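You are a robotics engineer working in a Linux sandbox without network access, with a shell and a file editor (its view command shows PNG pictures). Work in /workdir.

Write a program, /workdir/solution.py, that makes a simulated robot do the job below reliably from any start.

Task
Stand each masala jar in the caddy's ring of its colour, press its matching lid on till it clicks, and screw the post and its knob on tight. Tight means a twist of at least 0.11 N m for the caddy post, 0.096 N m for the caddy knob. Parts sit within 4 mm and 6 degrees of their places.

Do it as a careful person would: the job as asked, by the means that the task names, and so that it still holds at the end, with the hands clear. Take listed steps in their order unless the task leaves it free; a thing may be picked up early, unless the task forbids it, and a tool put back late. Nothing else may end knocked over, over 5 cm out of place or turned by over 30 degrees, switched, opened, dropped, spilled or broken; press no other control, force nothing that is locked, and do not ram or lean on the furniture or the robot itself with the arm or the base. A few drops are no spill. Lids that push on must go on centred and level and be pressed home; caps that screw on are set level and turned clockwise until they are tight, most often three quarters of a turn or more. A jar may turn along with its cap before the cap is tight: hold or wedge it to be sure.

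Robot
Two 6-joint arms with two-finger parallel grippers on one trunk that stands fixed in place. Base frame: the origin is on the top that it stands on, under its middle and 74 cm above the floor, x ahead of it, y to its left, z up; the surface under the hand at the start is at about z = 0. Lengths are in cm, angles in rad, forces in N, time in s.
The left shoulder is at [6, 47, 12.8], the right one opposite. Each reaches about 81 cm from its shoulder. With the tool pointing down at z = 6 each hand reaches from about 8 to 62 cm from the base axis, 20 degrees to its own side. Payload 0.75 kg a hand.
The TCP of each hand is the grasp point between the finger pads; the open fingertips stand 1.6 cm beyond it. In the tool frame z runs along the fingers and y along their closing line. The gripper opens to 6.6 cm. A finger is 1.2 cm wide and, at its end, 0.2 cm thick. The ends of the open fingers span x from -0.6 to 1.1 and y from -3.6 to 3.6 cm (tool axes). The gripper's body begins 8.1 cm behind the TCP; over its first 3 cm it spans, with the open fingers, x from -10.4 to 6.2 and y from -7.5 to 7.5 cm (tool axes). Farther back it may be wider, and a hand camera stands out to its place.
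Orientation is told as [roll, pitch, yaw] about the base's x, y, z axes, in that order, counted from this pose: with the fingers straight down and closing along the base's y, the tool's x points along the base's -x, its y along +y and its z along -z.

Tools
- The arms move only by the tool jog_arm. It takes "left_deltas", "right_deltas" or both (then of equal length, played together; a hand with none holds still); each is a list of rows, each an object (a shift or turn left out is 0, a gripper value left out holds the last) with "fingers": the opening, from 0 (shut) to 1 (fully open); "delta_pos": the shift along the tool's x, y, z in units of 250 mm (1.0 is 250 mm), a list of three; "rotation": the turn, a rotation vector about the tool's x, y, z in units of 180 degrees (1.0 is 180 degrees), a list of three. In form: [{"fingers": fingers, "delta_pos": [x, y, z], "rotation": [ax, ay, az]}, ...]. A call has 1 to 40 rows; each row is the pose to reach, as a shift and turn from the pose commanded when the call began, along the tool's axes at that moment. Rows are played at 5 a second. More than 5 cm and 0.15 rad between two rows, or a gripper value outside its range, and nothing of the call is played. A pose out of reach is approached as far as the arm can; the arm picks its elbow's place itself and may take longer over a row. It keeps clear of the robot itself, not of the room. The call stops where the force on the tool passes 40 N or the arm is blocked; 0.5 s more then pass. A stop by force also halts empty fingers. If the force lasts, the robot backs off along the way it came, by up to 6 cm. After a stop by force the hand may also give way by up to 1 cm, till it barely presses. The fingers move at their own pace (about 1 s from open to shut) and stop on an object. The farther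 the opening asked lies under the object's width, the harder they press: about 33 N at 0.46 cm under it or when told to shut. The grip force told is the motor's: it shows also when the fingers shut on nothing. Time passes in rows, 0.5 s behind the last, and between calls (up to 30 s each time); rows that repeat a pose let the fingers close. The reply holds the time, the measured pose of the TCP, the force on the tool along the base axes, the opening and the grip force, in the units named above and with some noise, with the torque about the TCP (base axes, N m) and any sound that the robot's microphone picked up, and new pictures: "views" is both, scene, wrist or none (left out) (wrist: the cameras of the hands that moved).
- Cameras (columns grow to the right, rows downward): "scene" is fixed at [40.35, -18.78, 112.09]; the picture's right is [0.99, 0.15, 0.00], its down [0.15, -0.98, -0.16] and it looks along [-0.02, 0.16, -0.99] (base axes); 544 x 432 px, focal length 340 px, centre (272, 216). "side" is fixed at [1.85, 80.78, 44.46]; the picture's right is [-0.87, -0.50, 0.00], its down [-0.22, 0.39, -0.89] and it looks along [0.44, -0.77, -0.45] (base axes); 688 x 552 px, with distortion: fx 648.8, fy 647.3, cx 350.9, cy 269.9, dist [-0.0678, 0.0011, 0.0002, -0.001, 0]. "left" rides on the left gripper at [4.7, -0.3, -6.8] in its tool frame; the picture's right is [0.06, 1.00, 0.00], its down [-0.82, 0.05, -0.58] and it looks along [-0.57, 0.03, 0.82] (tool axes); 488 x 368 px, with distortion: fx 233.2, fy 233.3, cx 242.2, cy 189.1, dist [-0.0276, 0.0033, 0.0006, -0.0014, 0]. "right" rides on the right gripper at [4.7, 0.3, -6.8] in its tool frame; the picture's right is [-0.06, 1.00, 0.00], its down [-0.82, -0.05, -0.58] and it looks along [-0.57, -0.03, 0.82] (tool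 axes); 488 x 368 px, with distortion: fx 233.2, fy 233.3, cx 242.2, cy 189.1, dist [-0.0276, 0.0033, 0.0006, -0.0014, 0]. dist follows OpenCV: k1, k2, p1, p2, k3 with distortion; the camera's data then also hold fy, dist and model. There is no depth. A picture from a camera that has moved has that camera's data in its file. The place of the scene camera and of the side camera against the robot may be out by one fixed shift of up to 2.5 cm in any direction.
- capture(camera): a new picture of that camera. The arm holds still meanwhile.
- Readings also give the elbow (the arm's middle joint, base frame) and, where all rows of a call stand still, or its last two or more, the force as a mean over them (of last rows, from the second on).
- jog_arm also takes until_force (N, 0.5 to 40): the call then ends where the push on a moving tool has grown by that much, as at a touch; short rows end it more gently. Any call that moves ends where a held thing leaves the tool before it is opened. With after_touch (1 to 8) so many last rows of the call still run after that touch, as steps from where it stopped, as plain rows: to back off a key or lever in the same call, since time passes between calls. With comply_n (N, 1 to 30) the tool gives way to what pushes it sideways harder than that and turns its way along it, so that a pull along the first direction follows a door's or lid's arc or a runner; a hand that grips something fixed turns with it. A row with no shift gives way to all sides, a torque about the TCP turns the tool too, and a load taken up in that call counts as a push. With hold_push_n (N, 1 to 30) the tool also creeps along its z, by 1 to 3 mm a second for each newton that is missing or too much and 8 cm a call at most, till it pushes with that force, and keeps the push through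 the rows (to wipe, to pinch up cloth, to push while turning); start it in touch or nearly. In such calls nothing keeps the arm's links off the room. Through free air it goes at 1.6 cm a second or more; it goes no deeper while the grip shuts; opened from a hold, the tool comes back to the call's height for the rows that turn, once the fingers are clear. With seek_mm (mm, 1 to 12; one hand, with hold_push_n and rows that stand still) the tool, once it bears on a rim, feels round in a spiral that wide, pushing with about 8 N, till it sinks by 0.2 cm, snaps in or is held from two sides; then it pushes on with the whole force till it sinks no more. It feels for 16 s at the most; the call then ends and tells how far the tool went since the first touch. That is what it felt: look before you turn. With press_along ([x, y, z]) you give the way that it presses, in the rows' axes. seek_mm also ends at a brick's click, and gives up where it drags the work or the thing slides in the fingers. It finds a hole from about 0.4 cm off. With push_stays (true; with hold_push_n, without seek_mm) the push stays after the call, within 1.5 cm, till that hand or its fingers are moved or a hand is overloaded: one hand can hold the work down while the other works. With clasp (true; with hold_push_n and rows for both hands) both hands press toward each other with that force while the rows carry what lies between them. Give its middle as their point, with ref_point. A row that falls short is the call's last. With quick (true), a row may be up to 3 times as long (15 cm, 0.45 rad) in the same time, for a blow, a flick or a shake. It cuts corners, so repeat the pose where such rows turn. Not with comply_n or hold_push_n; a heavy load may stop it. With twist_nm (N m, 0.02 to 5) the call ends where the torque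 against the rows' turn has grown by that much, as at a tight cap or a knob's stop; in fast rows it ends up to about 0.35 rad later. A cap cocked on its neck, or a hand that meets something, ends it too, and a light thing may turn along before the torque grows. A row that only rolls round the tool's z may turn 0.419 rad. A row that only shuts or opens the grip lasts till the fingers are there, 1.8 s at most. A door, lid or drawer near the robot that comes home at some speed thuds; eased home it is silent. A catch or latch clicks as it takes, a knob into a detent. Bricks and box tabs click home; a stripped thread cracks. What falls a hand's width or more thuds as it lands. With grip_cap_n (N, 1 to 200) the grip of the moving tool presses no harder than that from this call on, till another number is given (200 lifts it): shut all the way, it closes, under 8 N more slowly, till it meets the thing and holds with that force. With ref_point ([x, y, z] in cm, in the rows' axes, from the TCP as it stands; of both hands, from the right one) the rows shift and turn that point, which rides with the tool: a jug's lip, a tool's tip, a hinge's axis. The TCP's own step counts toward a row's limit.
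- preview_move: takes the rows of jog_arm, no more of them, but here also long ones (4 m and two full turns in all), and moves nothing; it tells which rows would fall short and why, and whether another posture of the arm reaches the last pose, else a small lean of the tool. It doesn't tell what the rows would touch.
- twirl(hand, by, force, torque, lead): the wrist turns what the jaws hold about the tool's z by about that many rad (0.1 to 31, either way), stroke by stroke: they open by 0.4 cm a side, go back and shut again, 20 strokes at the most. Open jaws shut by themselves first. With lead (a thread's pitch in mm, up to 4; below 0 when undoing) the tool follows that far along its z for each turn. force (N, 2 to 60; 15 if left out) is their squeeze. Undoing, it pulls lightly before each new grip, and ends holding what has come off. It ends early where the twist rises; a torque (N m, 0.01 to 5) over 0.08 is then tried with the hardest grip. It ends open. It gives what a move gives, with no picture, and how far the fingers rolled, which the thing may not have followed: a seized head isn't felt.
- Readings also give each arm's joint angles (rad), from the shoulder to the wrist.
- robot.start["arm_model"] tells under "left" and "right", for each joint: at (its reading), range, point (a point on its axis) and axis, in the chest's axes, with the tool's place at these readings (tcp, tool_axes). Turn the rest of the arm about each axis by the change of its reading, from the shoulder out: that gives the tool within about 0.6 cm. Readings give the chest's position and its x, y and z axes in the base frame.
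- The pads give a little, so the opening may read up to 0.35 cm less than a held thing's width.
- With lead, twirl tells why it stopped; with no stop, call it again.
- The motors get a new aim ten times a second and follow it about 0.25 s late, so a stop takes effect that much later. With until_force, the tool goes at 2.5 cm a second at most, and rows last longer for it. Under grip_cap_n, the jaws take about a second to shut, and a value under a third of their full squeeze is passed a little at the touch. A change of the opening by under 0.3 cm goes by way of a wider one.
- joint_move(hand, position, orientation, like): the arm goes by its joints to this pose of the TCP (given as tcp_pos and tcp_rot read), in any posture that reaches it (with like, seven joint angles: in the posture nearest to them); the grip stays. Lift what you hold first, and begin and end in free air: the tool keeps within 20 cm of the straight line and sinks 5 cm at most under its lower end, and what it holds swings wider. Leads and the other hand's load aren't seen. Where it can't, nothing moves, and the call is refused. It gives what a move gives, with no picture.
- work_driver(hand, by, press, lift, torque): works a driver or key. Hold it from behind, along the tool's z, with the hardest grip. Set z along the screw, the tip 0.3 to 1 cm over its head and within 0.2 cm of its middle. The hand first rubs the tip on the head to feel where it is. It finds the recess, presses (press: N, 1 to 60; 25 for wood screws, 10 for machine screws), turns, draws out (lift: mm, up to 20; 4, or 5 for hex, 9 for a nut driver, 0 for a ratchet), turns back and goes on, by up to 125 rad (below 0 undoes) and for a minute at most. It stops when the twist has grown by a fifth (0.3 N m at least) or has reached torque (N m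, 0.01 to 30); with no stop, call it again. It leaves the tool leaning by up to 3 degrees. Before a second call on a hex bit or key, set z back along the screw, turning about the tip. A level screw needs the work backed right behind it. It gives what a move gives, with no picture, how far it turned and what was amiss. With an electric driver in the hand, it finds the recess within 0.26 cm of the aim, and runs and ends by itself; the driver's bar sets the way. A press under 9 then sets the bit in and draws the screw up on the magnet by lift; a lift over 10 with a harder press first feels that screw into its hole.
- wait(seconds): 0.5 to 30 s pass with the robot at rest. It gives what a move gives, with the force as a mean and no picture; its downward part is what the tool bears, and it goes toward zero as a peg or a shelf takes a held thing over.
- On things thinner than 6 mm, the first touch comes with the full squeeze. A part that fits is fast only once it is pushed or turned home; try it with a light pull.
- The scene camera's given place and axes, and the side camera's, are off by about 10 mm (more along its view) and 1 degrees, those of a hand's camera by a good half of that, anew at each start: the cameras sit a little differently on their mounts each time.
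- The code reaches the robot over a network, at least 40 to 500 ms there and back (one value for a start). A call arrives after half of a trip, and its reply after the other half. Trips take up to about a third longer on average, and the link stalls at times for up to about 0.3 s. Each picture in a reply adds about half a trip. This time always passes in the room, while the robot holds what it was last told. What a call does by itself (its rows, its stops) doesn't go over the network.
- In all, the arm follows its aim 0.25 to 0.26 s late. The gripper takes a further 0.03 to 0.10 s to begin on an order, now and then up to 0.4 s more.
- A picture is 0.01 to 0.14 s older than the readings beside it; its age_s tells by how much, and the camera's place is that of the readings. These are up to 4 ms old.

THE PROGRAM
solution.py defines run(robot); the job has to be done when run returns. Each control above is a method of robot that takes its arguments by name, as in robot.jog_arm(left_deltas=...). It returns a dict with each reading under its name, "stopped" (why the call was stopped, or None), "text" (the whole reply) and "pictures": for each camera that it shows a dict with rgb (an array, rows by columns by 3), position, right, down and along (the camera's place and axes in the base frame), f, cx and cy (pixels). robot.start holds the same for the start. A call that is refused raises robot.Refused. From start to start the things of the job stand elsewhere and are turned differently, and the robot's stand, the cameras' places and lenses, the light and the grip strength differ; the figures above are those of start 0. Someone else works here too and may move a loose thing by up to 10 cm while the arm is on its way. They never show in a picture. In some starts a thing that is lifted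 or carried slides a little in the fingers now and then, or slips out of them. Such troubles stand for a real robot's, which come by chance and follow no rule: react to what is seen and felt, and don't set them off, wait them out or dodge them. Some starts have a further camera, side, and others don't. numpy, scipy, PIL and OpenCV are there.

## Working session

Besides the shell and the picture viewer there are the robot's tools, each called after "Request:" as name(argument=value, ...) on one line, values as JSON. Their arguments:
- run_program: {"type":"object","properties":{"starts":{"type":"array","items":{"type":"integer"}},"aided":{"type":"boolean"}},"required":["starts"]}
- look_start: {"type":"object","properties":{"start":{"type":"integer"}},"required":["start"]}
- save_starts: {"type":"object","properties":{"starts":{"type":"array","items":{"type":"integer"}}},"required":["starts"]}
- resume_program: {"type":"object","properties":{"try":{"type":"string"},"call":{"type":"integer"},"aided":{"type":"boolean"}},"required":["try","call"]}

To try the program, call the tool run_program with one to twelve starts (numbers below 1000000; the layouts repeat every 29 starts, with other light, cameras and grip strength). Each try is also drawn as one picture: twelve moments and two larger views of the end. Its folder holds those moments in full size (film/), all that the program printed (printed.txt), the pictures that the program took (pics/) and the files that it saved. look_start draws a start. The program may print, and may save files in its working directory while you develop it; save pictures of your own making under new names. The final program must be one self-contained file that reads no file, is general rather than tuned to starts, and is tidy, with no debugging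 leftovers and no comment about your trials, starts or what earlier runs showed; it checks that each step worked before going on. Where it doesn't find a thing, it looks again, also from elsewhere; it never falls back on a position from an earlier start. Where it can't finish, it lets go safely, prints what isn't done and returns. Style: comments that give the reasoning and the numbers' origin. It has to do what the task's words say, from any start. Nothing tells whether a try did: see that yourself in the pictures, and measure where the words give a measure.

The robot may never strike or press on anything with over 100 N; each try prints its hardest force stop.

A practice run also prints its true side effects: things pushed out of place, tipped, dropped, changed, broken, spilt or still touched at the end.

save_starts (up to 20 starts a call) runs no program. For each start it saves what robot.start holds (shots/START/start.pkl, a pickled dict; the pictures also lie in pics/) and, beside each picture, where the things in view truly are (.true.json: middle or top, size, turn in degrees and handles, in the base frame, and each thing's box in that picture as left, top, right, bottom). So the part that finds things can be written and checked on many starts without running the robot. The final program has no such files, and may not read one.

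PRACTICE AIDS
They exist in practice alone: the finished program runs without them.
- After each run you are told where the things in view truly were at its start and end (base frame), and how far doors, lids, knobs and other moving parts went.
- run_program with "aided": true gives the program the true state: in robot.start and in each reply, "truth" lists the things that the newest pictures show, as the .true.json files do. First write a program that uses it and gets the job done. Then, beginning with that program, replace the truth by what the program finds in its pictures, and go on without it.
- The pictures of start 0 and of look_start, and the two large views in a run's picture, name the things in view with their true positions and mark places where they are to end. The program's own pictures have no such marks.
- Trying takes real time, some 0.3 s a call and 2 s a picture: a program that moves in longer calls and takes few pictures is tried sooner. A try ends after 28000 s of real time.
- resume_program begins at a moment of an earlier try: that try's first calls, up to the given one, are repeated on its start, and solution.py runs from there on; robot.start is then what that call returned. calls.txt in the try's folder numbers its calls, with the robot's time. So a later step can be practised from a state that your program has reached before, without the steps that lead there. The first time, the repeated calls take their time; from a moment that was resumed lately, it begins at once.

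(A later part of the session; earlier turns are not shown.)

View /tmp/m.png

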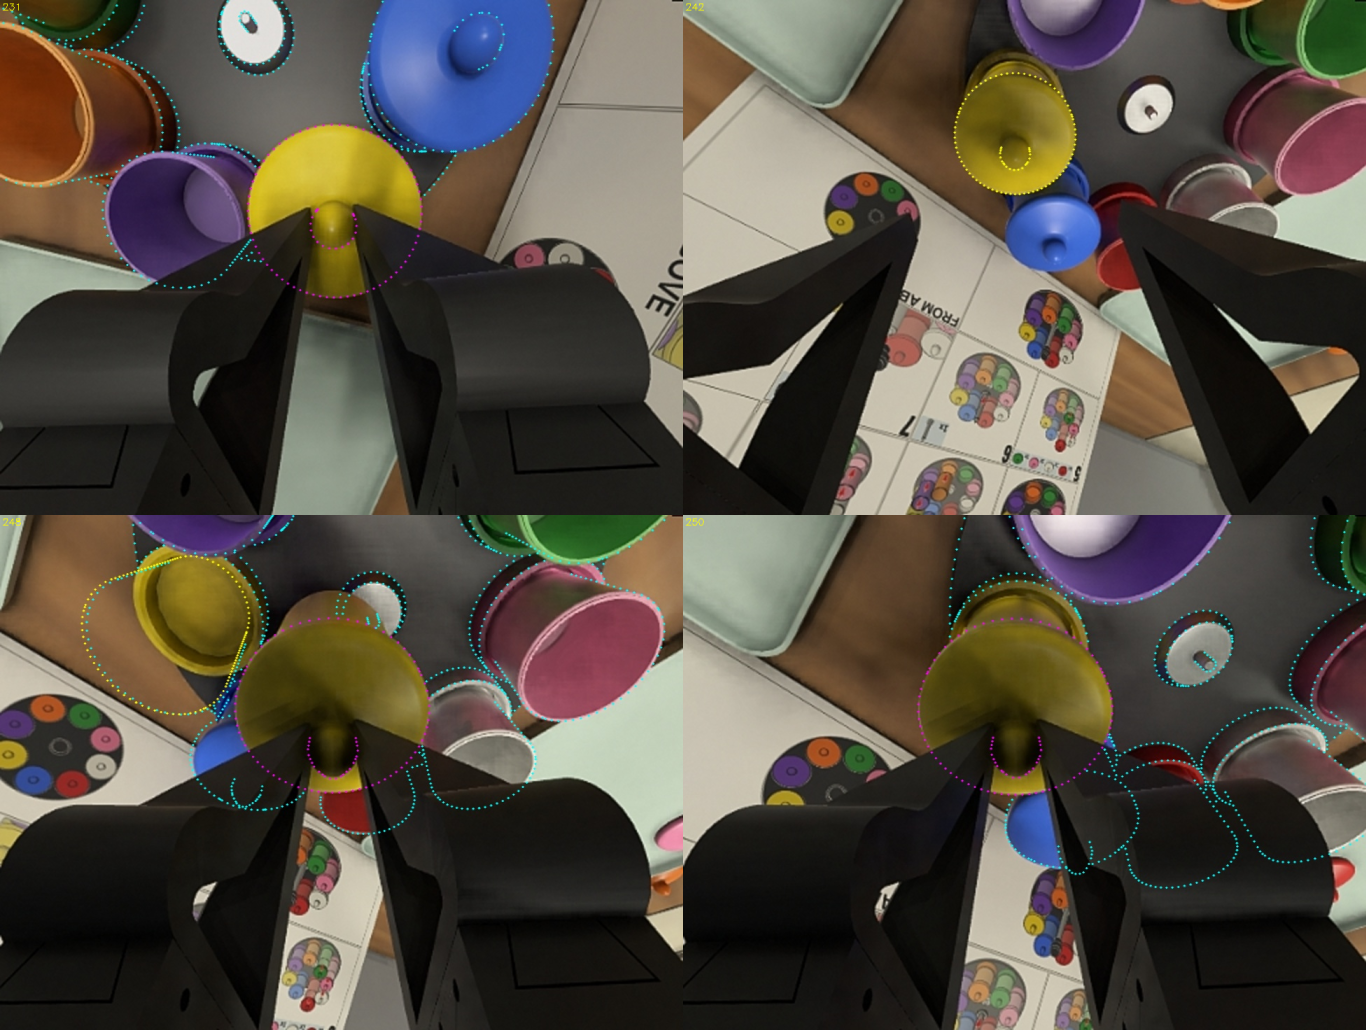

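```bash
cd /workdir; ls; wc -l src/*.py; sed -n 1,380p src/g_job.py
```

```text
dev
pics
runs
shots
solution.py
src
src_v1
start0
tmp
  113 src/a_head.py
  182 src/b_view.py
  145 src/c_shape.py
  289 src/d_arm.py
  133 src/e_find.py
  187 src/f_bench.py
  739 src/g_job.py
 1788 total


# ---------------------------------------------------------------- looking for things

# Poses from which an arm's camera covers its half of the table: bearing from the shoulder (toward
# the middle), distance, height, turn and lean of the tool.  The elbow stays clear of the walls.
OVERVIEW = [(1.2, 38, 30, -1.2, -0.4), (0.2, 43, 30, -1.6, -0.4), (0.3, 29, 30, -2, -0.4), (0.2, 28, 30, 0, -0.2),
            (0.2, 47, 26, 0, 0), (0, 38, 30, 1.2, -0.4), (-0.2, 28, 30, 2, -0.4), (0.8, 33, 30, 1.6, -0.4)]

# What a way may begin and end with: a rise to get over things, a draw toward the shoulder to get round the card.
RISES, DRAWS = (0, 2, 4, 6, 9, 13, 19), (0, 7, 16)

# For each shape: the height of its seat above what it is mounted on (caddy, jar, caddy, post),
# how far above the seat it first touches, the height of its foot when carried over the caddy,
# and the shape that takes it.
SEATS = {JAR: (1.2, 1.6, 9.8, RING), LID: (5.9, 0.5, 12.2, JAR),
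         POST: (1.79, 1.3, 14.3, HUB), KNOB: (10.5, 1.05, 16.0, POST)}
THREADS = {POST: 0.33, KNOB: 0.57}   # how far they sink while they are turned, at 1 mm a turn
TIGHT = 0.24   # N m: twice what the task asks, as the reading is in doubt by 0.05 and more


class Job:
    def __init__(self, robot):
        self.robot, self.bench = robot, None
        self.arms = [Arm(robot, side) for side in SHOULDER]

    def get_ready(self):
        """Find the caddy, calibrate each arm on it and find the parts."""
        _, place, axes = max((search_caddy(View(self.robot.start["pictures"][camera]), np.array([36, 0, 0]), 21)
                              for camera in ("left", "right", "scene")), key=lambda found: found[0])
        self.arms[1].swing(*self.parking(self.arms[1]))
        for count, arm in enumerate(self.arms * 3):
            place, axes = self.calibrate(arm, place, axes)
            arm.swing(*self.parking(arm))
            arm.parked = True
            if count > 0 and self.align():
                break
        else:
            raise Trouble("the two arms do not agree on where the caddy is")
        self.bench = Bench(self.arms[0].caddy[0])
        finds = []
        for nudge in (0, 1):   # a part that is not known could be knocked over
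            if any(part.place is None for part in self.bench.parts):
                left, right = (self.overview(arm, nudge) for arm in self.arms)
                self.bench.wall = find_wall(left + right, self.bench.middle) - 0.5
                finds += self.finds(self.arms[0], left) + self.finds(self.arms[1], right)
                self.allot(finds, self.bench.parts)

    def align(self):
        """An arm alone cannot tell the offset of its first joint.  The caddy lies where the two
        arms' distances meet; they must then agree on its turn, or it was moved meanwhile."""
        left, right = (apart(arm.caddy[0], arm.shoulder) for arm in self.arms)
        x, y, _ = SHOULDER["left"]
        across = (right ** 2 - left ** 2) / (4 * y)
        place = np.array([x + np.sqrt(max(left ** 2 - (y - across) ** 2, 0)), across, 0])
        offsets = [bearing(place - arm.shoulder) - bearing(arm.caddy[0] - arm.shoulder) for arm in self.arms]
        turns = [about_z(offset) @ arm.caddy[1] for offset, arm in zip(offsets, self.arms)]
        if np.abs(offsets).max() > 0.1 or abs(bearing(turns[0].T @ turns[1][:, 0])) > 0.03:
            return False
        for arm, offset, axes in zip(self.arms, offsets, turns):
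            arm.offsets[0] += offset
            arm.caddy = place + arm.caddy[0] * UP, axes
        return True

    @staticmethod
    def calibrate(arm, place, axes):
        """Calibrate an arm; if that fails, look for the caddy anew, from elsewhere each time."""
        for twist in (0.4, -0.4, None):
            try:
                arm.calibrate(place, axes)
                return arm.caddy
            except Trouble as trouble:
                if twist is None:
                    raise
                print(f"Looking for the caddy again: {trouble}.")
            arm.offsets, arm.mount = np.zeros(6), arm.given_mount
            yaw = bearing([36, 0, 0] - arm.shoulder)
            view = arm.swing(arm.shoulder * [1, 1, 0] + 42 * heading(yaw) + 28 * UP, tool_axes(yaw + twist, 0.2), look=True)
            _, place, axes = search_caddy(view, np.array([36, 0, 0]), 24)

    def overview(self, arm, nudge=0.0):
        """Views that cover this arm's half of the table."""
        self.use(arm)
        inward, views = -np.sign(arm.shoulder[1]), []
        for direction, distance, height, twist, lean in OVERVIEW:
            yaw = inward * (direction + 0.2 * nudge)
            pose = arm.within_reach(arm.shoulder * [1, 1, 0] + (distance + 5 * nudge) * heading(yaw) + height * UP,
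                                    tool_axes(yaw + inward * twist, lean))
            views.append(arm.swing(*pose, look=True) if views else self.travel(arm, *pose, fingers=OPEN, look=True))
        return views

    def half(self, arm):
        """Two corners of the layer in which things lie on this arm's half of the table."""
        inward = -np.sign(arm.shoulder[1])
        sides = sorted([8 * inward, self.bench.middle[1] - 63 * inward])
        return np.array([3, sides[0], 0.5]), np.array([self.bench.wall, sides[1], 4])

    def finds(self, arm, views):
        """What stands on this arm's half of the table: score, shape, place and colour misses."""
        views = [view.without(self.mounted(arm)) for view in views]
        return [(score, shape, place, colour_misses(views, arm.white, shape, place))
                for score, shape, place in scan(views, list(SEATS), *self.half(arm))
                if score > 0.45 and self.bench.is_table(place)]

    def allot(self, finds, parts):
        """Share out the finds among the parts by shape and colour, each find once."""
        finds = [find for find in finds
                 if not any(other[0] > find[0] and apart(other[2], find[2]) < 3 for other in finds)]
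        costs = np.zeros((len(parts), len(finds) + len(parts)))   # a part may also stay unfound
        for i, part in enumerate(parts):
            for j, (score, shape, place, misses) in enumerate(finds):
                miss = misses[COLOURS.index(part.colour)] if part.colour else 0
                fits = shape is part.shape and part.is_like(misses)
                stayed = part.place is not None and apart(part.place, place) < 2
                costs[i, j] = 0.5 * miss - score - 0.2 * stayed + 0.12 * part.blanks_at(place) if fits else 1
        for i, j in zip(*linear_sum_assignment(costs)):
            if j < len(finds):
                parts[i].place, parts[i].axes = finds[j][2], LEVEL

    def locate(self, arm, views, part, low, high):
        """Find a part that may have fallen, also onto other things; tells whether it shows."""
        shape, hidden = part.shape, self.hiding(self.mounted(arm)[1:])
        guesses = rummage(views, shape, part.colour, low, high, self.bench.could_rest) + [(self.goal_of(arm, part), LEVEL)]
        fits = [fit_outline(views, shape.outline, *guess, [0.3, 0.3, 0.3, 0.1, 0.1, 0.1], hidden=hidden)
                for guess in guesses]
        for fit in sorted(fits, key=lambda fit: -fit.support * fit.count * 0.8 ** part.blanks_at(fit.place)):
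            if (fit.support > 0.55 + 0.1 * part.blanks_at(fit.place) and fit.count > 25 * shape.radius + 6 * shape.height
                    and self.bench.could_rest(shape, fit.place, fit.axes[:, 2])
                    and part.is_like(colour_misses(views, arm.white, shape, fit.place, fit.axes))):
                part.place, part.axes = fit.place, tipped(fit.axes[:, 2]) if tilt(fit.axes) > 0.1 else LEVEL
                part.fast = shape in THREADS and np.linalg.norm(fit.place - self.goal_of(arm, part)) < 0.8
                return True
        return False

    def search(self, part):
        """Look for a part: from three sides round its last place, then over the whole table, and
        if need be a second time from other poses."""
        last = self.bench.middle if part.place is None else part.place * [1, 1, 0]
        arms = sorted(self.arms, key=lambda arm: apart(arm.shoulder, last))
        part.lost = part.fast = False
        self.use(arms[0])
        views = [self.look_over(arms[0], last, attempt, fingers=OPEN) for attempt in range(3)]
        part.place = None
        if self.locate(arms[0], views, part, last - [13, 13, 0], last + 13):
            return
        for nudge, arm in itertools.product((0, 1), arms):
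            views = self.overview(arm, nudge)
            self.allot(self.finds(arm, views), [p for p in self.bench.parts if p.seat is None and (
                p.place is None or p.stands and p.place[1] * arm.shoulder[1] > 0)])
            if part.place is not None or self.locate(arm, views, part, *self.half(arm)):
                return
        raise Trouble(f"the {part.name} is not to be seen")

    def spot(self, arm, part, view):
        """Measure a part in a close view.  One that stands on the table may have been moved by 13 cm."""
        if part.fast:
            guesses = [self.goal_of(arm, part) + 0.2 * UP] * self.measure_caddy(arm, view)
        elif part.stands:
            others = [p.place for p in self.bench.parts if p is not part and p.place is not None]
            guesses = [place for score, _, place in scan([view], [part.shape], part.place - 13, part.place + 13)[:6]
                       if score > 0.35 and self.bench.is_table(place) and all(apart(place, p) > 2.5 for p in others)]
            guesses = sorted([*guesses, part.place], key=lambda place: apart(place, part.place) > 1.5)
        else:
            guesses = [part.place]
        for place in guesses:
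            fit = self.refit(arm, part, view, place, 0.5)
            # In the card's shadow, only half of the black knob's outline shows.
            if (fit.support > (0.38 if part.shape is KNOB else 0.5) and fit.count > 25
                    and part.is_like(colour_misses([view], arm.white, part.shape, fit.place, fit.axes))):
                part.place, part.axes = fit.place, tipped(fit.axes[:, 2])
                return True
        return False

    def refit(self, arm, part, view, place, doubt):
        """Fit a part to a view, near a place."""
        swing = 0 if part.stands or part.fast else 0.05
        return fit_outline([view], part.shape.outline, place, part.axes, [doubt, doubt, doubt / 2, swing, swing, swing],
                           (8, 6, 5, 4, 3, 2, 2), None if part.stands else self.hiding(self.mounted(arm)[1:]))

    def mounted(self, arm, caddy=None):
        """Shape, place and axes of the caddy's pieces and all that stands in it, as this arm measures them."""
        place, axes = caddy or arm.caddy
        pieces = [(PLATE, np.zeros(3)), (HUB, PLATE.height * UP)] + [(RING, ring + PLATE.height * UP) for ring in RINGS]
        pieces += [(part.shape, part.seat) for part in self.bench.parts if part.seat is not None]
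        return [(shape, place + axes @ seat, axes) for shape, seat in pieces]

    @staticmethod
    def hiding(things):
        """A test of which points some things hide from an eye."""
        def hidden(eye, points):
            covered = np.zeros(len(points), bool)
            for shape, place, axes in things:
                covered |= shape.blocks(axes.T @ (eye - place), (points - place) @ axes, 0.1)
            return covered
        return hidden

    def fit_caddy(self, arm, view, place, axes, in_front):
        """Fit the caddy, with all that is mounted in it, to a view."""
        things, outline = self.mounted(arm, (place, axes)), []
        for own in things:
            points, tangents = own[0].outline(axes.T @ (view.eye - own[1]), 0.4)
            points = own[1] + points @ axes.T
            shown = ~self.hiding([thing for thing in [*things[1:], *in_front] if thing is not own])(view.eye, points)
            outline.append(np.hstack([(points[shown] - place) @ axes, tangents[shown]]))
        outline = np.hsplit(np.vstack(outline), 2)
        return fit_outline([view], lambda eye: outline, place, axes, [0.4, 0.4, 0.2, 0, 0, 0.03], WIDE)

    def measure_caddy(self, arm, view, in_front=()):
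        """Find the caddy in a view, where it was or within 12 cm of there; tells whether it shows."""
        tops = [RING_TOP if self.bench.part(JAR, colour).seat is None else SEATS[JAR][0] + JAR.height
                for colour in COLOURS]
        if arm.load:
            in_front = [(arm.load.shape, view.tcp + view.tool @ arm.foot, view.tool @ arm.load_axes)]
        behind = view.without(in_front)
        maps = colour_maps(behind)
        for moved, k in itertools.product((False, True), range(7)):
            if k == 0:
                place, axes = search_caddy(behind, arm.caddy[0], 12, tops)[1:] if moved else arm.caddy
            # Beyond 5 mm the edges lie outside the search windows, so six places round it are tried too.
            fit = self.fit_caddy(arm, view, place + 0.7 * (k > 0) * heading(k * np.pi / 3), axes, in_front)
            # Its outline is the same every 45 degrees, so the colours have to agree as well.
            colours = ring_score(view, maps, np.tile(fit.place, (8, 1)),
                                 turn(np.arange(8)[:, None] * np.pi / 4 * UP) @ fit.axes, tops)
            if fit.support > 0.45 and fit.count > 30 and colours[0] > 0.6 * colours.max():
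                self.caddy_at(arm, fit.place, fit.axes)
                return True
        return False

    def caddy_at(self, arm, place, axes):
        """Note the caddy's pose.  The other arm keeps its own measure unless the caddy was moved."""
        for other in self.arms:
            if other is arm or apart(other.caddy[0], place) > 0.8 or abs(bearing(other.caddy[1].T @ axes[:, 0])) > 0.04:
                other.caddy = place, axes
        self.bench.caddy = place
        for part in self.bench.parts:
            if part.seat is not None:
                part.place = place + axes @ part.seat

    def look_over(self, arm, place, attempt, **options):
        """A view of a place from well above it; each attempt looks from another side."""
        yaw = bearing(place - arm.shoulder) + (0, 0.9, -0.9)[attempt % 3]
        return self.travel(arm, *self.roomy(arm, place * [1, 1, 0] - 5 * heading(yaw) + 25 * UP, tool_axes(yaw)),
                           look=True, **options)

    def find_caddy(self, arm):
        if not any(self.measure_caddy(arm, self.look_over(arm, arm.caddy[0], attempt)) for attempt in range(3)):
            raise Trouble("the caddy is not to be seen")

    def measure_load(self, arm, view, first=False):
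        """See how the part sits in the fingers now.  It may have slid or swung between the pads,
        but it stays midway between them and square to them."""
        shape = arm.load.shape
        if not arm.holds:
            raise Trouble(f"the {arm.load.name} is not in the fingers, which read {arm.opening} cm")
        own, hidden = arm.own_view(), self.hiding(self.mounted(arm)[1:])
        pinch = shape.pinch * UP   # the fit runs in the tool frame, about the pinched point

        def fit(outline, start, slid, swung, slack, windows=WIDE):
            def centred(eye):
                points, tangents = outline(eye + pinch)
                return points - pinch, tangents

            return fit_outline([own], centred, start.place - slid * view.tool[2], about_y(swung) @ start.axes,
                               [slack[0], 0.02, slack[1], slack[2] / 5, slack[2], 0], windows,
                               lambda eye, points: hidden(view.eye, view.tcp + points @ view.tool.T))

        last = Fit(arm.foot + arm.load_axes @ pinch, arm.load_axes)
        slides = sorted(np.arange(-1, shape.height - shape.pinch + 0.3, 0.5), key=abs)
        if shape in THREADS:
            # The knob's round outline shows no swing; the post's foot does, but not over the hub's rim.
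            best = max((fit(shape.sharp_outline, last, slid, 0, (0.07 if first else 0.02, 0.3, 0)) for slid in slides),
                       key=lambda found: found.support)
            if first and shape is POST:
                best = max((fit(shape.outline, best, 0, swung, (0.1, 0.1, 0.05), WIDE[3:]) for swung in (0, -0.1, 0.1)),
                           key=lambda found: found.support)
        else:
            best = fit(shape.outline, last, 0, 0, (0.01, 0.01, 0.003), (2, 2))
            needed = best.support + (0 if first else 0.1)   # a pose that was measured is not given up lightly
            for swung, slid in itertools.product((0, -0.15, 0.15), slides):
                if best.support < 0.75 or first and swung == slid == 0:
                    moved = fit(shape.outline, last, slid, swung, (0.3, 0.3, 0.1))
                    if moved.support > max(needed, best.support):
                        best = moved
        if best.support < 0.4:
            raise Trouble(f"the {arm.load.name} does not show in the fingers as it should")
        arm.foot, arm.load_axes = best.place - best.axes @ pinch, best.axes
        return shape, view.tcp + view.tool @ arm.foot, view.tool @ arm.load_axes

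    # ------------------------------------------------------------ moving

    @staticmethod
    def parking(arm):
        return arm.shoulder * [1, 1, 0] + [30, 0, 23], tool_axes(0)

    def use(self, arm):
        """Get the other arm out of this one's way (both, for None)."""
        for other in self.arms:
            if other is not arm and not other.parked:
                self.travel(other, *self.parking(other))
            other.parked = other is not arm

    def park(self):
        self.use(None)

    def roomy(self, arm, tcp, axes):
        """The pose nearest to this one that is within reach and has 2 cm of room."""
        poses = [arm.within_reach(tcp + shift, axes)
                 for shift in np.mgrid[-9:10:3, -9:10:3, 0:7:3].reshape(3, -1).T]
        room = self.bench.arm_room(arm, poses, OPEN, None)
        return poses[np.argmax(np.minimum(room, 2) - [0.05 * np.linalg.norm(pose[0] - tcp) for pose in poses])]

    def travel(self, arm, tcp, axes, **options):
        """Go up, across and down, by the least detour that leaves 2 cm of room."""
        if arm.adrift:
            arm.anchor()
        ends = [arm.to_true(*arm.aim), (tcp, axes)]

        def corner(end, rise, draw=0):
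            top, axes = arm.within_reach(end[0] + rise * UP, end[1]) if rise else end
            draw = np.clip(apart(top, arm.shoulder) - 32, 0, draw)   # nearer, the wrist runs out of bend
            return top - draw * heading(bearing(top - arm.shoulder)), axes

        best = (np.inf,)
        for detour in sorted(itertools.product(RISES, RISES, DRAWS, DRAWS), key=sum):
            if best[0] <= 0.03 * sum(detour):
                break
            first, last = map(corner, ends, detour)
            corners = [first, *(corner(*way) for way in zip(ends, detour, detour[2:]) if way[2]), last]
            # The arm follows late and cuts corners, so it stays a row longer in each.
            route = [pose for a, b in zip(corners, corners[1:]) for pose in [a, *arm.arc(a, b)]]
            # 2.5 cm of doubt cover the gaps between rows and the places known only roughly.
            lack = np.maximum(2 - self.bench.arm_room(arm, route, OPEN, arm.load, 2.5, arm.load_points()), 0)
            best = min(best, (np.linalg.norm(lack) + 0.03 * sum(detour), detour, route), key=lambda way: way[0])
        _, detour, route = best
        up, down = ([corner(end, rise / 2)] if rise > 5 else [] for end, rise in zip(ends, detour))
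        return arm.move(*up, route[0], *route, route[-1], *down, (tcp, axes), **options)

    @staticmethod
    def upright(arm, axes):
        """The tool axes nearest to these in which the held part stands upright."""
        return turn(np.cross(axes @ arm.load_axes[:, 2], UP)) @ axes

    # ------------------------------------------------------------ picking up and putting down

    def seat_of(self, part):
        """Where the part's foot belongs, in the caddy's frame."""
        base = self.bench.base(part)
        below = base.seat if base else RINGS[COLOURS.index(part.colour)] if part.colour else np.zeros(3)
        return below + SEATS[part.shape][0] * UP

    def goal_of(self, arm, part):
        return arm.caddy[0] + arm.caddy[1] @ self.seat_of(part)

    def seat_grips(self, arm, part):
        goal = self.goal_of(arm, part)
        if part.shape not in THREADS:
            costs, yaws = grips(self.bench, arm, part, goal, SEATS[part.shape][2] - 1.5 - goal[2])
            return costs + 100 * (LEANS > 0.6), yaws
        costs, yaws = grips(self.bench, arm, part, goal, 3)   # the spare reach is needed for rolling
        return costs + 40 * np.abs(LEANS), yaws   # a leaning wrist is bad at screwing

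    def plan(self, part):
        """The arm, lean and two yaws for the part's next trip, and the waiting spot if it has to
        change hands or grip on the way.  A part keeps its lean from one end of a trip to the other."""
        if part.fast:   # it only has to be gripped again where it is
            _, arm, k, yaws = min(((costs.min(), arm, costs.argmin(), yaws) for arm in self.arms
                                   for costs, yaws in [self.seat_grips(arm, part)]), key=lambda plan: plan[0])
            return arm, LEANS[k], yaws[k], yaws[k], None
        spot = self.bench.free_spot(part)
        picks, seats, waits = ([find(arm) for arm in self.arms] for find in (
            lambda arm: grips(self.bench, arm, part, part.place, 6, part.axes),
            lambda arm: self.seat_grips(arm, part), lambda arm: grips(self.bench, arm, part, spot, 6)))
        second_trip = 2 + min((wait[0] + seat[0]).min() for wait, seat in zip(waits, seats))
        plans = []
        for arm, pick, seat, wait in zip(self.arms, picks, seats, waits):
            for end, extra, place in [(seat, 0, None), (wait, second_trip, spot)]:
                costs = pick[0] + end[0] + extra
                k = costs.argmin()
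                plans.append((costs[k], arm, LEANS[k], pick[1][k], end[1][k], place))
        best = min(plans, key=lambda plan: plan[0])
```

```bash
cd /workdir; sed -n 381,800p src/g_job.py
```

```text
        if best[0] > 30:
            part.lost = True   # perhaps it was seen wrongly
            raise Trouble(f"no hand can get at the {part.name} and its seat")
        return best[1:]

    def pick(self, arm, part, hold):
        """Grip a part; hold is the tool's axes against it.  Returns False if it is not as planned for."""
        shape, planned, point = part.shape, part.place, pinch_point(part.shape)
        tcp, axes = look_pose(shape, part.place, part.axes @ hold, part.axes)
        view = self.travel(arm, *arm.within_reach(tcp, axes), fingers=OPEN, look=True)
        if not self.spot(arm, part, view):
            view = self.travel(arm, *self.roomy(arm, tcp - 13 * axes[:, 2], axes), look=True)
            if not self.spot(arm, part, view):
                part.miss(planned)
            return False
        if apart(part.place, planned) > 3:
            return False
        axes, over = part.axes @ hold, headroom(shape, part.axes)
        arm.move(arm.within_reach(*grip_pose(shape, part.place + (over + 1.5) * UP, axes, part.axes)),
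                 fingers=gape(shape.width))
        fit = self.refit(arm, part, arm.steer(point, part.pinch + over * UP, axes, look=True), part.place, 0.2)
        if fit.support < 0.33:
            return False
        part.place, part.axes = fit.place, tipped(fit.axes[:, 2])
        arm.centre(point, part.pinch, axes, 0.3)
        arm.steer(point, part.pinch + 0.6 * UP, axes)
        arm.steer(point, part.pinch, axes)
        if arm.at(point)[2] > part.pinch[2] + 0.2:
            arm.steer(point, part.pinch, axes)
        arm.centre(point, part.pinch, axes, 0.15, 2)
        self.grip(arm, part)
        return True

    @staticmethod
    def grip(arm, part):
        arm.move(fingers=0)
        if abs(arm.opening - part.shape.width) > 0.4:
            part.miss(part.place)
            raise Trouble(f"the fingers shut to {arm.opening} cm, which is not the {part.name}'s width")
        tcp, axes = arm.pose
        arm.load, arm.clicked = part, False
        arm.foot, arm.load_axes, part.axes = axes.T @ (part.place - tcp) * [1, 0, 1], axes.T @ part.axes, LEVEL

    def let_go(self, arm):
        """Open, draw the fingers clear of the part and look at it."""
        part, shape = arm.load, arm.load.shape
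        part.place = arm.at(arm.foot)
        threaded = shape in THREADS   # their height shows best from between the fingers
        close = arm.move(fingers=gape(shape.width), look=threaded)
        arm.load = None
        _, (tcp, axes) = way = arm.rise(shape.height - shape.pinch + 2.5)
        return arm.move(*way, arm.within_reach(tcp - 4 * axes[:, 2], axes), look=not threaded) or close

    def put_down(self, arm, spot, axes):
        """Stand the held part on the table."""
        part = arm.load
        view = self.travel(arm, spot + 3 * UP - axes @ arm.foot, axes, look=True)
        try:
            self.measure_load(arm, view, first=True)
        except Trouble:   # a part that shows badly is set down as it was gripped
            if not arm.holds:
                raise
        axes = self.upright(arm, axes)
        for gap in (1.0, 0.2, -0.15):
            arm.steer(arm.foot, arm.at(arm.foot) * [1, 1, 0] + gap * UP, axes)
        self.spot(arm, part, self.let_go(arm))

    # ------------------------------------------------------------ mounting

    def base_of(self, arm, part):
        """The mounted thing that takes the part, and all the others that may hide it."""
        shape, things = SEATS[part.shape][3], self.mounted(arm)[1:]
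        base = min((thing for thing in things if thing[0] is shape), key=lambda t: apart(t[1], self.goal_of(arm, part)))
        return base, [thing for thing in things if thing is not base]

    def vantage(self, arm, axes):
        """Where to stop with the load so that the camera sees most of what takes it, and from close by."""
        (shape, place, _), others = self.base_of(arm, arm.load)
        over = place * [1, 1, 0] + SEATS[arm.load.shape][2] * UP - axes @ arm.foot
        poses = [arm.within_reach(over + shift, axes) for shift in np.mgrid[-8:9:2, -8:9:2, 0:1].reshape(3, -1).T]
        rooms = self.bench.arm_room(arm, poses, arm.opening, arm.load, 0, arm.load_points())
        own, scores = arm.own_view(), []
        for (tcp, _), room in zip(poses, rooms):
            eye = tcp + axes @ arm.mount[0]
            points = shape.outline(eye - place, 0.5)[0]
            points = place + points[points[:, 2] > 0.7 * min(shape.height, 9) - 1.5]   # its upper part counts
            load = arm.load.shape, tcp + axes @ arm.foot, axes @ arm.load_axes
            shown = (sample(own.clear, own.project((points - tcp) @ axes)) > 0.5) & ~self.hiding([load, *others])(eye, points)
            scores.append(shown.mean() - 0.02 * apart(tcp, over) - 0.02 * apart(eye, place) - max(1.5 - room, 0))
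        for _ in range(arm.load.troubles):   # a new attempt looks from elsewhere
            taken = poses[np.argmax(scores)][0]
            scores = [score - 0.3 * (apart(tcp, taken) < 5) for score, (tcp, _) in zip(scores, poses)]
        return poses[np.argmax(scores)]

    def follow_caddy(self, arm, view):
        """Measure the caddy round the held part.  The trip's plan holds for small changes only."""
        planned, shows = self.goal_of(arm, arm.load), self.measure_caddy(arm, view)
        if apart(self.goal_of(arm, arm.load), planned) > 2.5:
            raise Trouble("the caddy has been moved")
        return shows

    def bring_over(self, arm, axes):
        """Carry the held part to just above its seat; returns the seat's place and the tool's axes."""
        part = arm.load
        _, entry, carried, _ = SEATS[part.shape]
        view = self.travel(arm, *self.vantage(arm, axes), look=True)
        load = self.measure_load(arm, view, first=True)
        if not self.follow_caddy(arm, view):
            self.find_caddy(arm)
            raise Trouble("the caddy did not show where it was")
        # Jars have 2 mm of play in their rings, so what takes the part is measured by itself.
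        (shape, place, _), others = self.base_of(arm, part)
        fit = fit_outline([view], shape.outline, place, LEVEL, [0.2, 0.2, 0.03, 0, 0, 0],
                          (8, 6, 4, 3, 2, 2), self.hiding([*others, load]))
        goal = self.goal_of(arm, part) + (fit.place - place) * [1, 1, 0] * (fit.support > 0.45)
        seat, axes = arm.caddy[1].T @ (goal - arm.caddy[0]), self.upright(arm, axes)
        arm.move(*(arm.within_reach(goal * [1, 1, 0] + height * UP - axes @ arm.foot, axes)
                   for height in np.linspace(carried, goal[2] + entry + 2, 4)[[0, 0, 1, 2, 3]]))
        for _ in range(3):   # once more if the part has slid on the way down
            foot, view = arm.foot, arm.steer(arm.foot, goal + (entry + 1.1) * UP, axes, look=True)
            self.measure_load(arm, view)
            # The calibration shifts by some millimetres with the posture; the caddy shows by how much.
            if self.follow_caddy(arm, view):
                goal = arm.caddy[0] + arm.caddy[1] @ seat
            axes = self.upright(arm, axes)
            if np.linalg.norm(arm.foot - foot) < 0.3:
                break
        arm.steer(arm.foot, goal + (entry + 0.4) * UP, axes)
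        arm.centre(arm.foot, goal, axes, 0.06 if part.shape in THREADS else 0.1)
        return goal, axes

    @staticmethod
    def bear_down(arm, over, axes, floor, push=5):
        """Lower the held part in steps of about 4 N till it bears the push, or has passed the floor.
        Each step mends the sideways drift of the one before."""
        for _ in range(7):
            if arm.push < push and arm.at(arm.foot)[2] > floor:
                arm.steer(arm.foot, np.r_[over[:2], arm.at(arm.foot)[2] - 0.5], axes)

    def stand_jar(self, arm, goal, axes):
        """Lower the jar into its ring; if it meets the rim, lift it and try 1.5 mm to each side."""
        for k in range(5):
            over = goal + 0.15 * (k > 0) * heading(bearing(arm.shoulder - goal) + k * np.pi / 2)
            if k:
                arm.steer(arm.foot, over + (SEATS[JAR][1] + 0.4) * UP, axes)
            self.bear_down(arm, over, axes, goal[2] + 0.15, 7)
            if arm.at(arm.foot)[2] < goal[2] + 0.5:
                return
        raise Trouble(f"the {arm.load.name} rests on its ring's rim")

    def press_lid(self, arm, goal, axes):
        """Press in steps of 2 to 4 N till the click is heard, which takes up to 20 N."""
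        arm.steer(arm.foot, goal + 0.15 * UP, axes)
        for _ in range(14):
            if not arm.clicked and arm.push < 26:
                arm.steer(arm.foot, np.r_[goal[:2], arm.at(arm.foot)[2] - 0.5], axes)
        if not arm.clicked:
            raise Trouble(f"the {arm.load.name} did not click")
        arm.load.fast = True

    def find_thread(self, arm, goal, axes):
        """Lower the part onto its stud.  The hole is found within 1 mm only; a part that rests on
        the stud's tip slides in when it is turned to and fro under a light push."""
        sunk = goal[2] + (SEATS[arm.load.shape][1] + THREADS[arm.load.shape]) / 2   # between tip and thread
        for k in range(18):
            over = goal + 0.06 * np.sqrt(k) * heading(2.4 * k)   # a sunflower spiral, out to 2.5 mm
            arm.centre(arm.foot, over, axes, 0.06, 1)
            self.bear_down(arm, over, axes, sunk)
            if arm.at(arm.foot)[2] < sunk:
                self.bear_down(arm, arm.at(arm.foot), axes, goal[2] - 0.3)
                # It may just have slid in the fingers, and would fall over when they open.
                _, foot, _ = self.measure_load(arm, arm.move(look=True))
                if foot[2] < sunk and apart(foot, goal) < 0.4 and arm.push > 2:
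                    arm.load.fast = True
                    return axes
                break
            axes = about_z(-arm.roll(arm.foot, axes, 0.5 if k % 2 else -0.5)) @ axes
        raise Trouble(f"the {arm.load.name} did not find its stud")

    @staticmethod
    def turn_room(arm, point, axes, sense):
        """How far the hand can roll about a point of its frame, clockwise (1) or back (-1)."""
        aim, aim_axes = arm.to_true(*arm.aim)
        pivot, sag, angle = aim + aim_axes @ point, aim_axes @ axes.T, 0.0
        while angle < 5:
            turned = sag @ about_z(-sense * (angle + 0.1)) @ axes
            pose = pivot - turned @ point, turned
            if arm.stretch(*pose) > 0.2 or sense * inverse(arm.side, *pose)[5] > 2.5:
                break
            angle += 0.1
        return angle

    @staticmethod
    def draw_in(arm, axes):
        """A leaning wrist drags the caddy about with every stroke.  If an upright one cannot reach
        the held part, rather slide the caddy nearer once; a centimetre or two will do."""
        foot = arm.at(arm.foot)
        short = arm.stretch(*grip_pose(arm.load.shape, foot + 0.4 * UP, FINGERS_DOWN))
        if short > 0:
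            arm.centre(arm.foot, foot - (short + 0.5) * heading(bearing(foot - arm.shoulder)), axes, 0.2)

    def regrip(self, arm, goal):
        """Open, roll back, see where the part stands and grip it again, with the wrist upright."""
        part, shape, point = arm.load, arm.load.shape, pinch_point(arm.load.shape)
        part.place = arm.at(arm.foot)
        part.place[2] = goal[2] + np.clip(part.place[2] - goal[2], 0.1, THREADS[shape] - 0.1)
        arm.move(fingers=gape(shape.width))
        arm.load, axes = None, tool_axes(bearing(arm.pose[1][:, 1]) - np.pi / 2)
        pinch = (shape.pinch + 0.4) * UP   # the freed hand sags, and its pads must not miss the knob's head
        axes = about_z(-arm.roll(point, axes, -self.turn_room(arm, point, axes, -1),
                                 (arm.at(point) - part.place - pinch)[2])) @ axes
        fit = fit_close(arm.steer(point, part.place + pinch, axes, look=True), shape, part.place)
        if fit.support < 0.25:
            raise Trouble(f"the {part.name} does not stand on its stud")
        if fit.support > 0.4:
            part.place = fit.place
        self.caddy_at(arm, np.r_[part.place[:2], arm.caddy[0][2]], arm.caddy[1])   # turning drags it a little
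        for _ in range(4):
            if abs(arm.at(point) - part.place - pinch)[2] > 0.5 or tilt(-arm.pose[1]) > 0.02:
                arm.steer(point, part.place + pinch, axes)
        arm.centre(point, part.place, axes, 0.08, 3)
        self.grip(arm, part)
        return axes

    def tighten(self, arm, axes):
        """Creep on to the thread's end; returns whether the part is tight, and the tool's axes.

        Over the last half radian the thread's drag grows to 0.17 N m.  At its end the twist jumps
        by 0.25 N m a step, and near 0.45 N m the caddy would turn along although it is pushed down.
        """
        self.bear_down(arm, arm.at(arm.foot), axes, arm.at(arm.foot)[2] - 0.4)
        twists = []
        while len(twists) < 6 or len(twists) < 20 and np.median(twists[-3:]) > 0.05:
            axes = about_z(-arm.roll(arm.foot, axes, 0.03, rest=3)) @ axes
            twists.append(arm.twist)
            if arm.twist > TIGHT:
                return True, axes
        # The pads may slip first.  On the thin post a weak grip slips early; the knob's twist then
        # finishes it, as that passes through the post's thread as well.
        return sorted(twists)[-4] > (0.09 if arm.load.shape is POST else 0.18), axes

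    def screw(self, arm, goal, axes):
        """Turn the part stroke by stroke till its thread begins to drag, then tighten it."""
        part, turned = arm.load, 0
        while turned < 2 * np.pi * THREADS[part.shape] / 0.1 + 25:
            room = self.turn_room(arm, arm.foot, axes, 1)
            angle = arm.roll(arm.foot, axes, room, room / (2 * np.pi) * 0.1, twist_nm=0.09)   # 1 mm of pitch
            drags, turned = angle < room or arm.twist > 0.07, turned + max(angle, 2)
            self.draw_in(arm, about_z(-angle) @ axes)
            axes = self.regrip(arm, goal)
            if drags:
                tight, axes = self.tighten(arm, axes)
                if tight:
                    return
        raise Trouble(f"the {part.name} turns without getting tight")

    def check_seat(self, arm, part, view):
        """Measure the part against the caddy, and count it as mounted if it sits as the task asks."""
        for attempt in range(3):
            self.measure_caddy(arm, view, [(part.shape, part.place, LEVEL)])
            others = [thing for thing in self.mounted(arm) if thing[0] is RING or apart(thing[1], part.place) > 3]
            fit = fit_outline([view], part.shape.outline, part.place, LEVEL, [0.2, 0.2, 0.2, 0.05, 0.05, 0],
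                              (8, 6, 5, 4, 3, 2, 2), self.hiding(others))
            seat = arm.caddy[1].T @ (fit.place - arm.caddy[0])
            miss = seat - self.seat_of(part)
            if fit.support > 0.4 and np.linalg.norm(miss) < 0.4 and tilt(fit.axes) < np.radians(5):
                part.seat = seat - miss[2] * UP   # its height is better known from what it rests on
                return
            if attempt < 2:
                yaw = bearing(part.place - arm.shoulder) + (0.6, -0.6)[attempt]
                pose = look_pose(part.shape, part.place + 2 * UP, tool_axes(yaw, 0.25))
                view = self.travel(arm, *self.roomy(arm, *pose), fingers=OPEN, look=True)
        raise Trouble(f"the {part.name} seems to sit {np.linalg.norm(miss):.1f} cm and "
                      f"{np.degrees(tilt(fit.axes)):.0f} degrees off")

    # ------------------------------------------------------------ the whole job

    def trip(self, part):
        """Take a part to its seat, or to where the next trip can take it from."""
        if part.place is None or part.lost:
            self.search(part)
        arm, lean, pick_yaw, end_yaw, spot = self.plan(part)
        self.use(arm)
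        arm.lean, planned = lean, tool_axes(end_yaw, lean)
        if self.pick(arm, part, tool_axes(pick_yaw, lean)):
            if spot is None:
                self.mount(arm, part, planned)
            else:
                self.put_down(arm, spot, planned)
        arm.lean = None

    def mount(self, arm, part, planned):
        goal, axes = (part.place, planned) if part.fast else self.bring_over(arm, planned)
        if part.shape is JAR:
            self.stand_jar(arm, goal, axes)
        elif part.shape is LID:
            arm.clicked = part.fast
            self.press_lid(arm, goal, axes)
        else:
            self.screw(arm, self.goal_of(arm, part) if part.fast else goal,
                       axes if part.fast else self.find_thread(arm, goal, axes))
        self.check_seat(arm, part, self.let_go(arm))

    def recover(self):
        """After a trip that broke off: get the hand up and empty, with its part set down safely."""
        for arm in self.arms:
            if arm.lean is None:
                continue
            arm.move()
            part = arm.load
            if arm.holds and not part.fast:
                arm.move(*arm.rise(np.clip(SEATS[part.shape][2] - arm.at(arm.foot)[2], 0, 3)))   # off its seat
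                spot = self.bench.free_spot(part)
                yaw = grips(self.bench, arm, part, spot, 6)[1][np.abs(LEANS - arm.lean).argmin()]
                self.put_down(arm, spot, tool_axes(yaw, arm.lean))
            else:
                if part and not part.fast:
                    part.place, part.lost = arm.at(arm.foot), True
                arm.load = None
                arm.move(fingers=gape(arm.opening))
                arm.move(*arm.rise(np.clip(22 - arm.pose[0][2], 0, 7)))
            arm.lean = None

    def assemble(self):
        order, base = self.order(), self.bench.base
        while due := [part for part in order if part.seat is None and part.trips < 16 and part.troubles < 8
                      and (not base(part) or base(part).seat is not None)]:
            # A part that keeps giving trouble waits till the others of its kind are out of its way.
            part = min(due, key=lambda part: (list(SEATS).index(part.shape), part.troubles // 3))
            part.trips += 1
            try:
                self.recover()
                self.trip(part)
            except Trouble as trouble:
                part.troubles += 1
                print(f"Trying again: {trouble}.")

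    def order(self):
        """Jars, lids, post, knob.  The rings that are hardest to reach come first, while a
        leaning hand still has room."""
        place, axes = self.arms[0].caddy
        colours = sorted(COLOURS, key=lambda colour: -min(
            apart(place + axes @ RINGS[COLOURS.index(colour)], shoulder) for shoulder in SHOULDER.values()))
        return ([self.bench.part(shape, colour) for shape in (JAR, LID) for colour in colours]
                + [self.bench.part(POST), self.bench.part(KNOB)])


def run(robot):
    job = Job(robot)
    for step in (job.get_ready, job.assemble, job.recover, job.park):
        try:
            step()
        except Trouble as trouble:
            print(f"Giving up: {trouble}.")
            if step == job.get_ready:
                print("Not done: all of the job.")
                return
    left = [part.name for part in job.bench.parts if part.seat is None]
    print(f"Not done: {', '.join(left)}." if left else "Done: jars, lids, post and knob are in place.")
```

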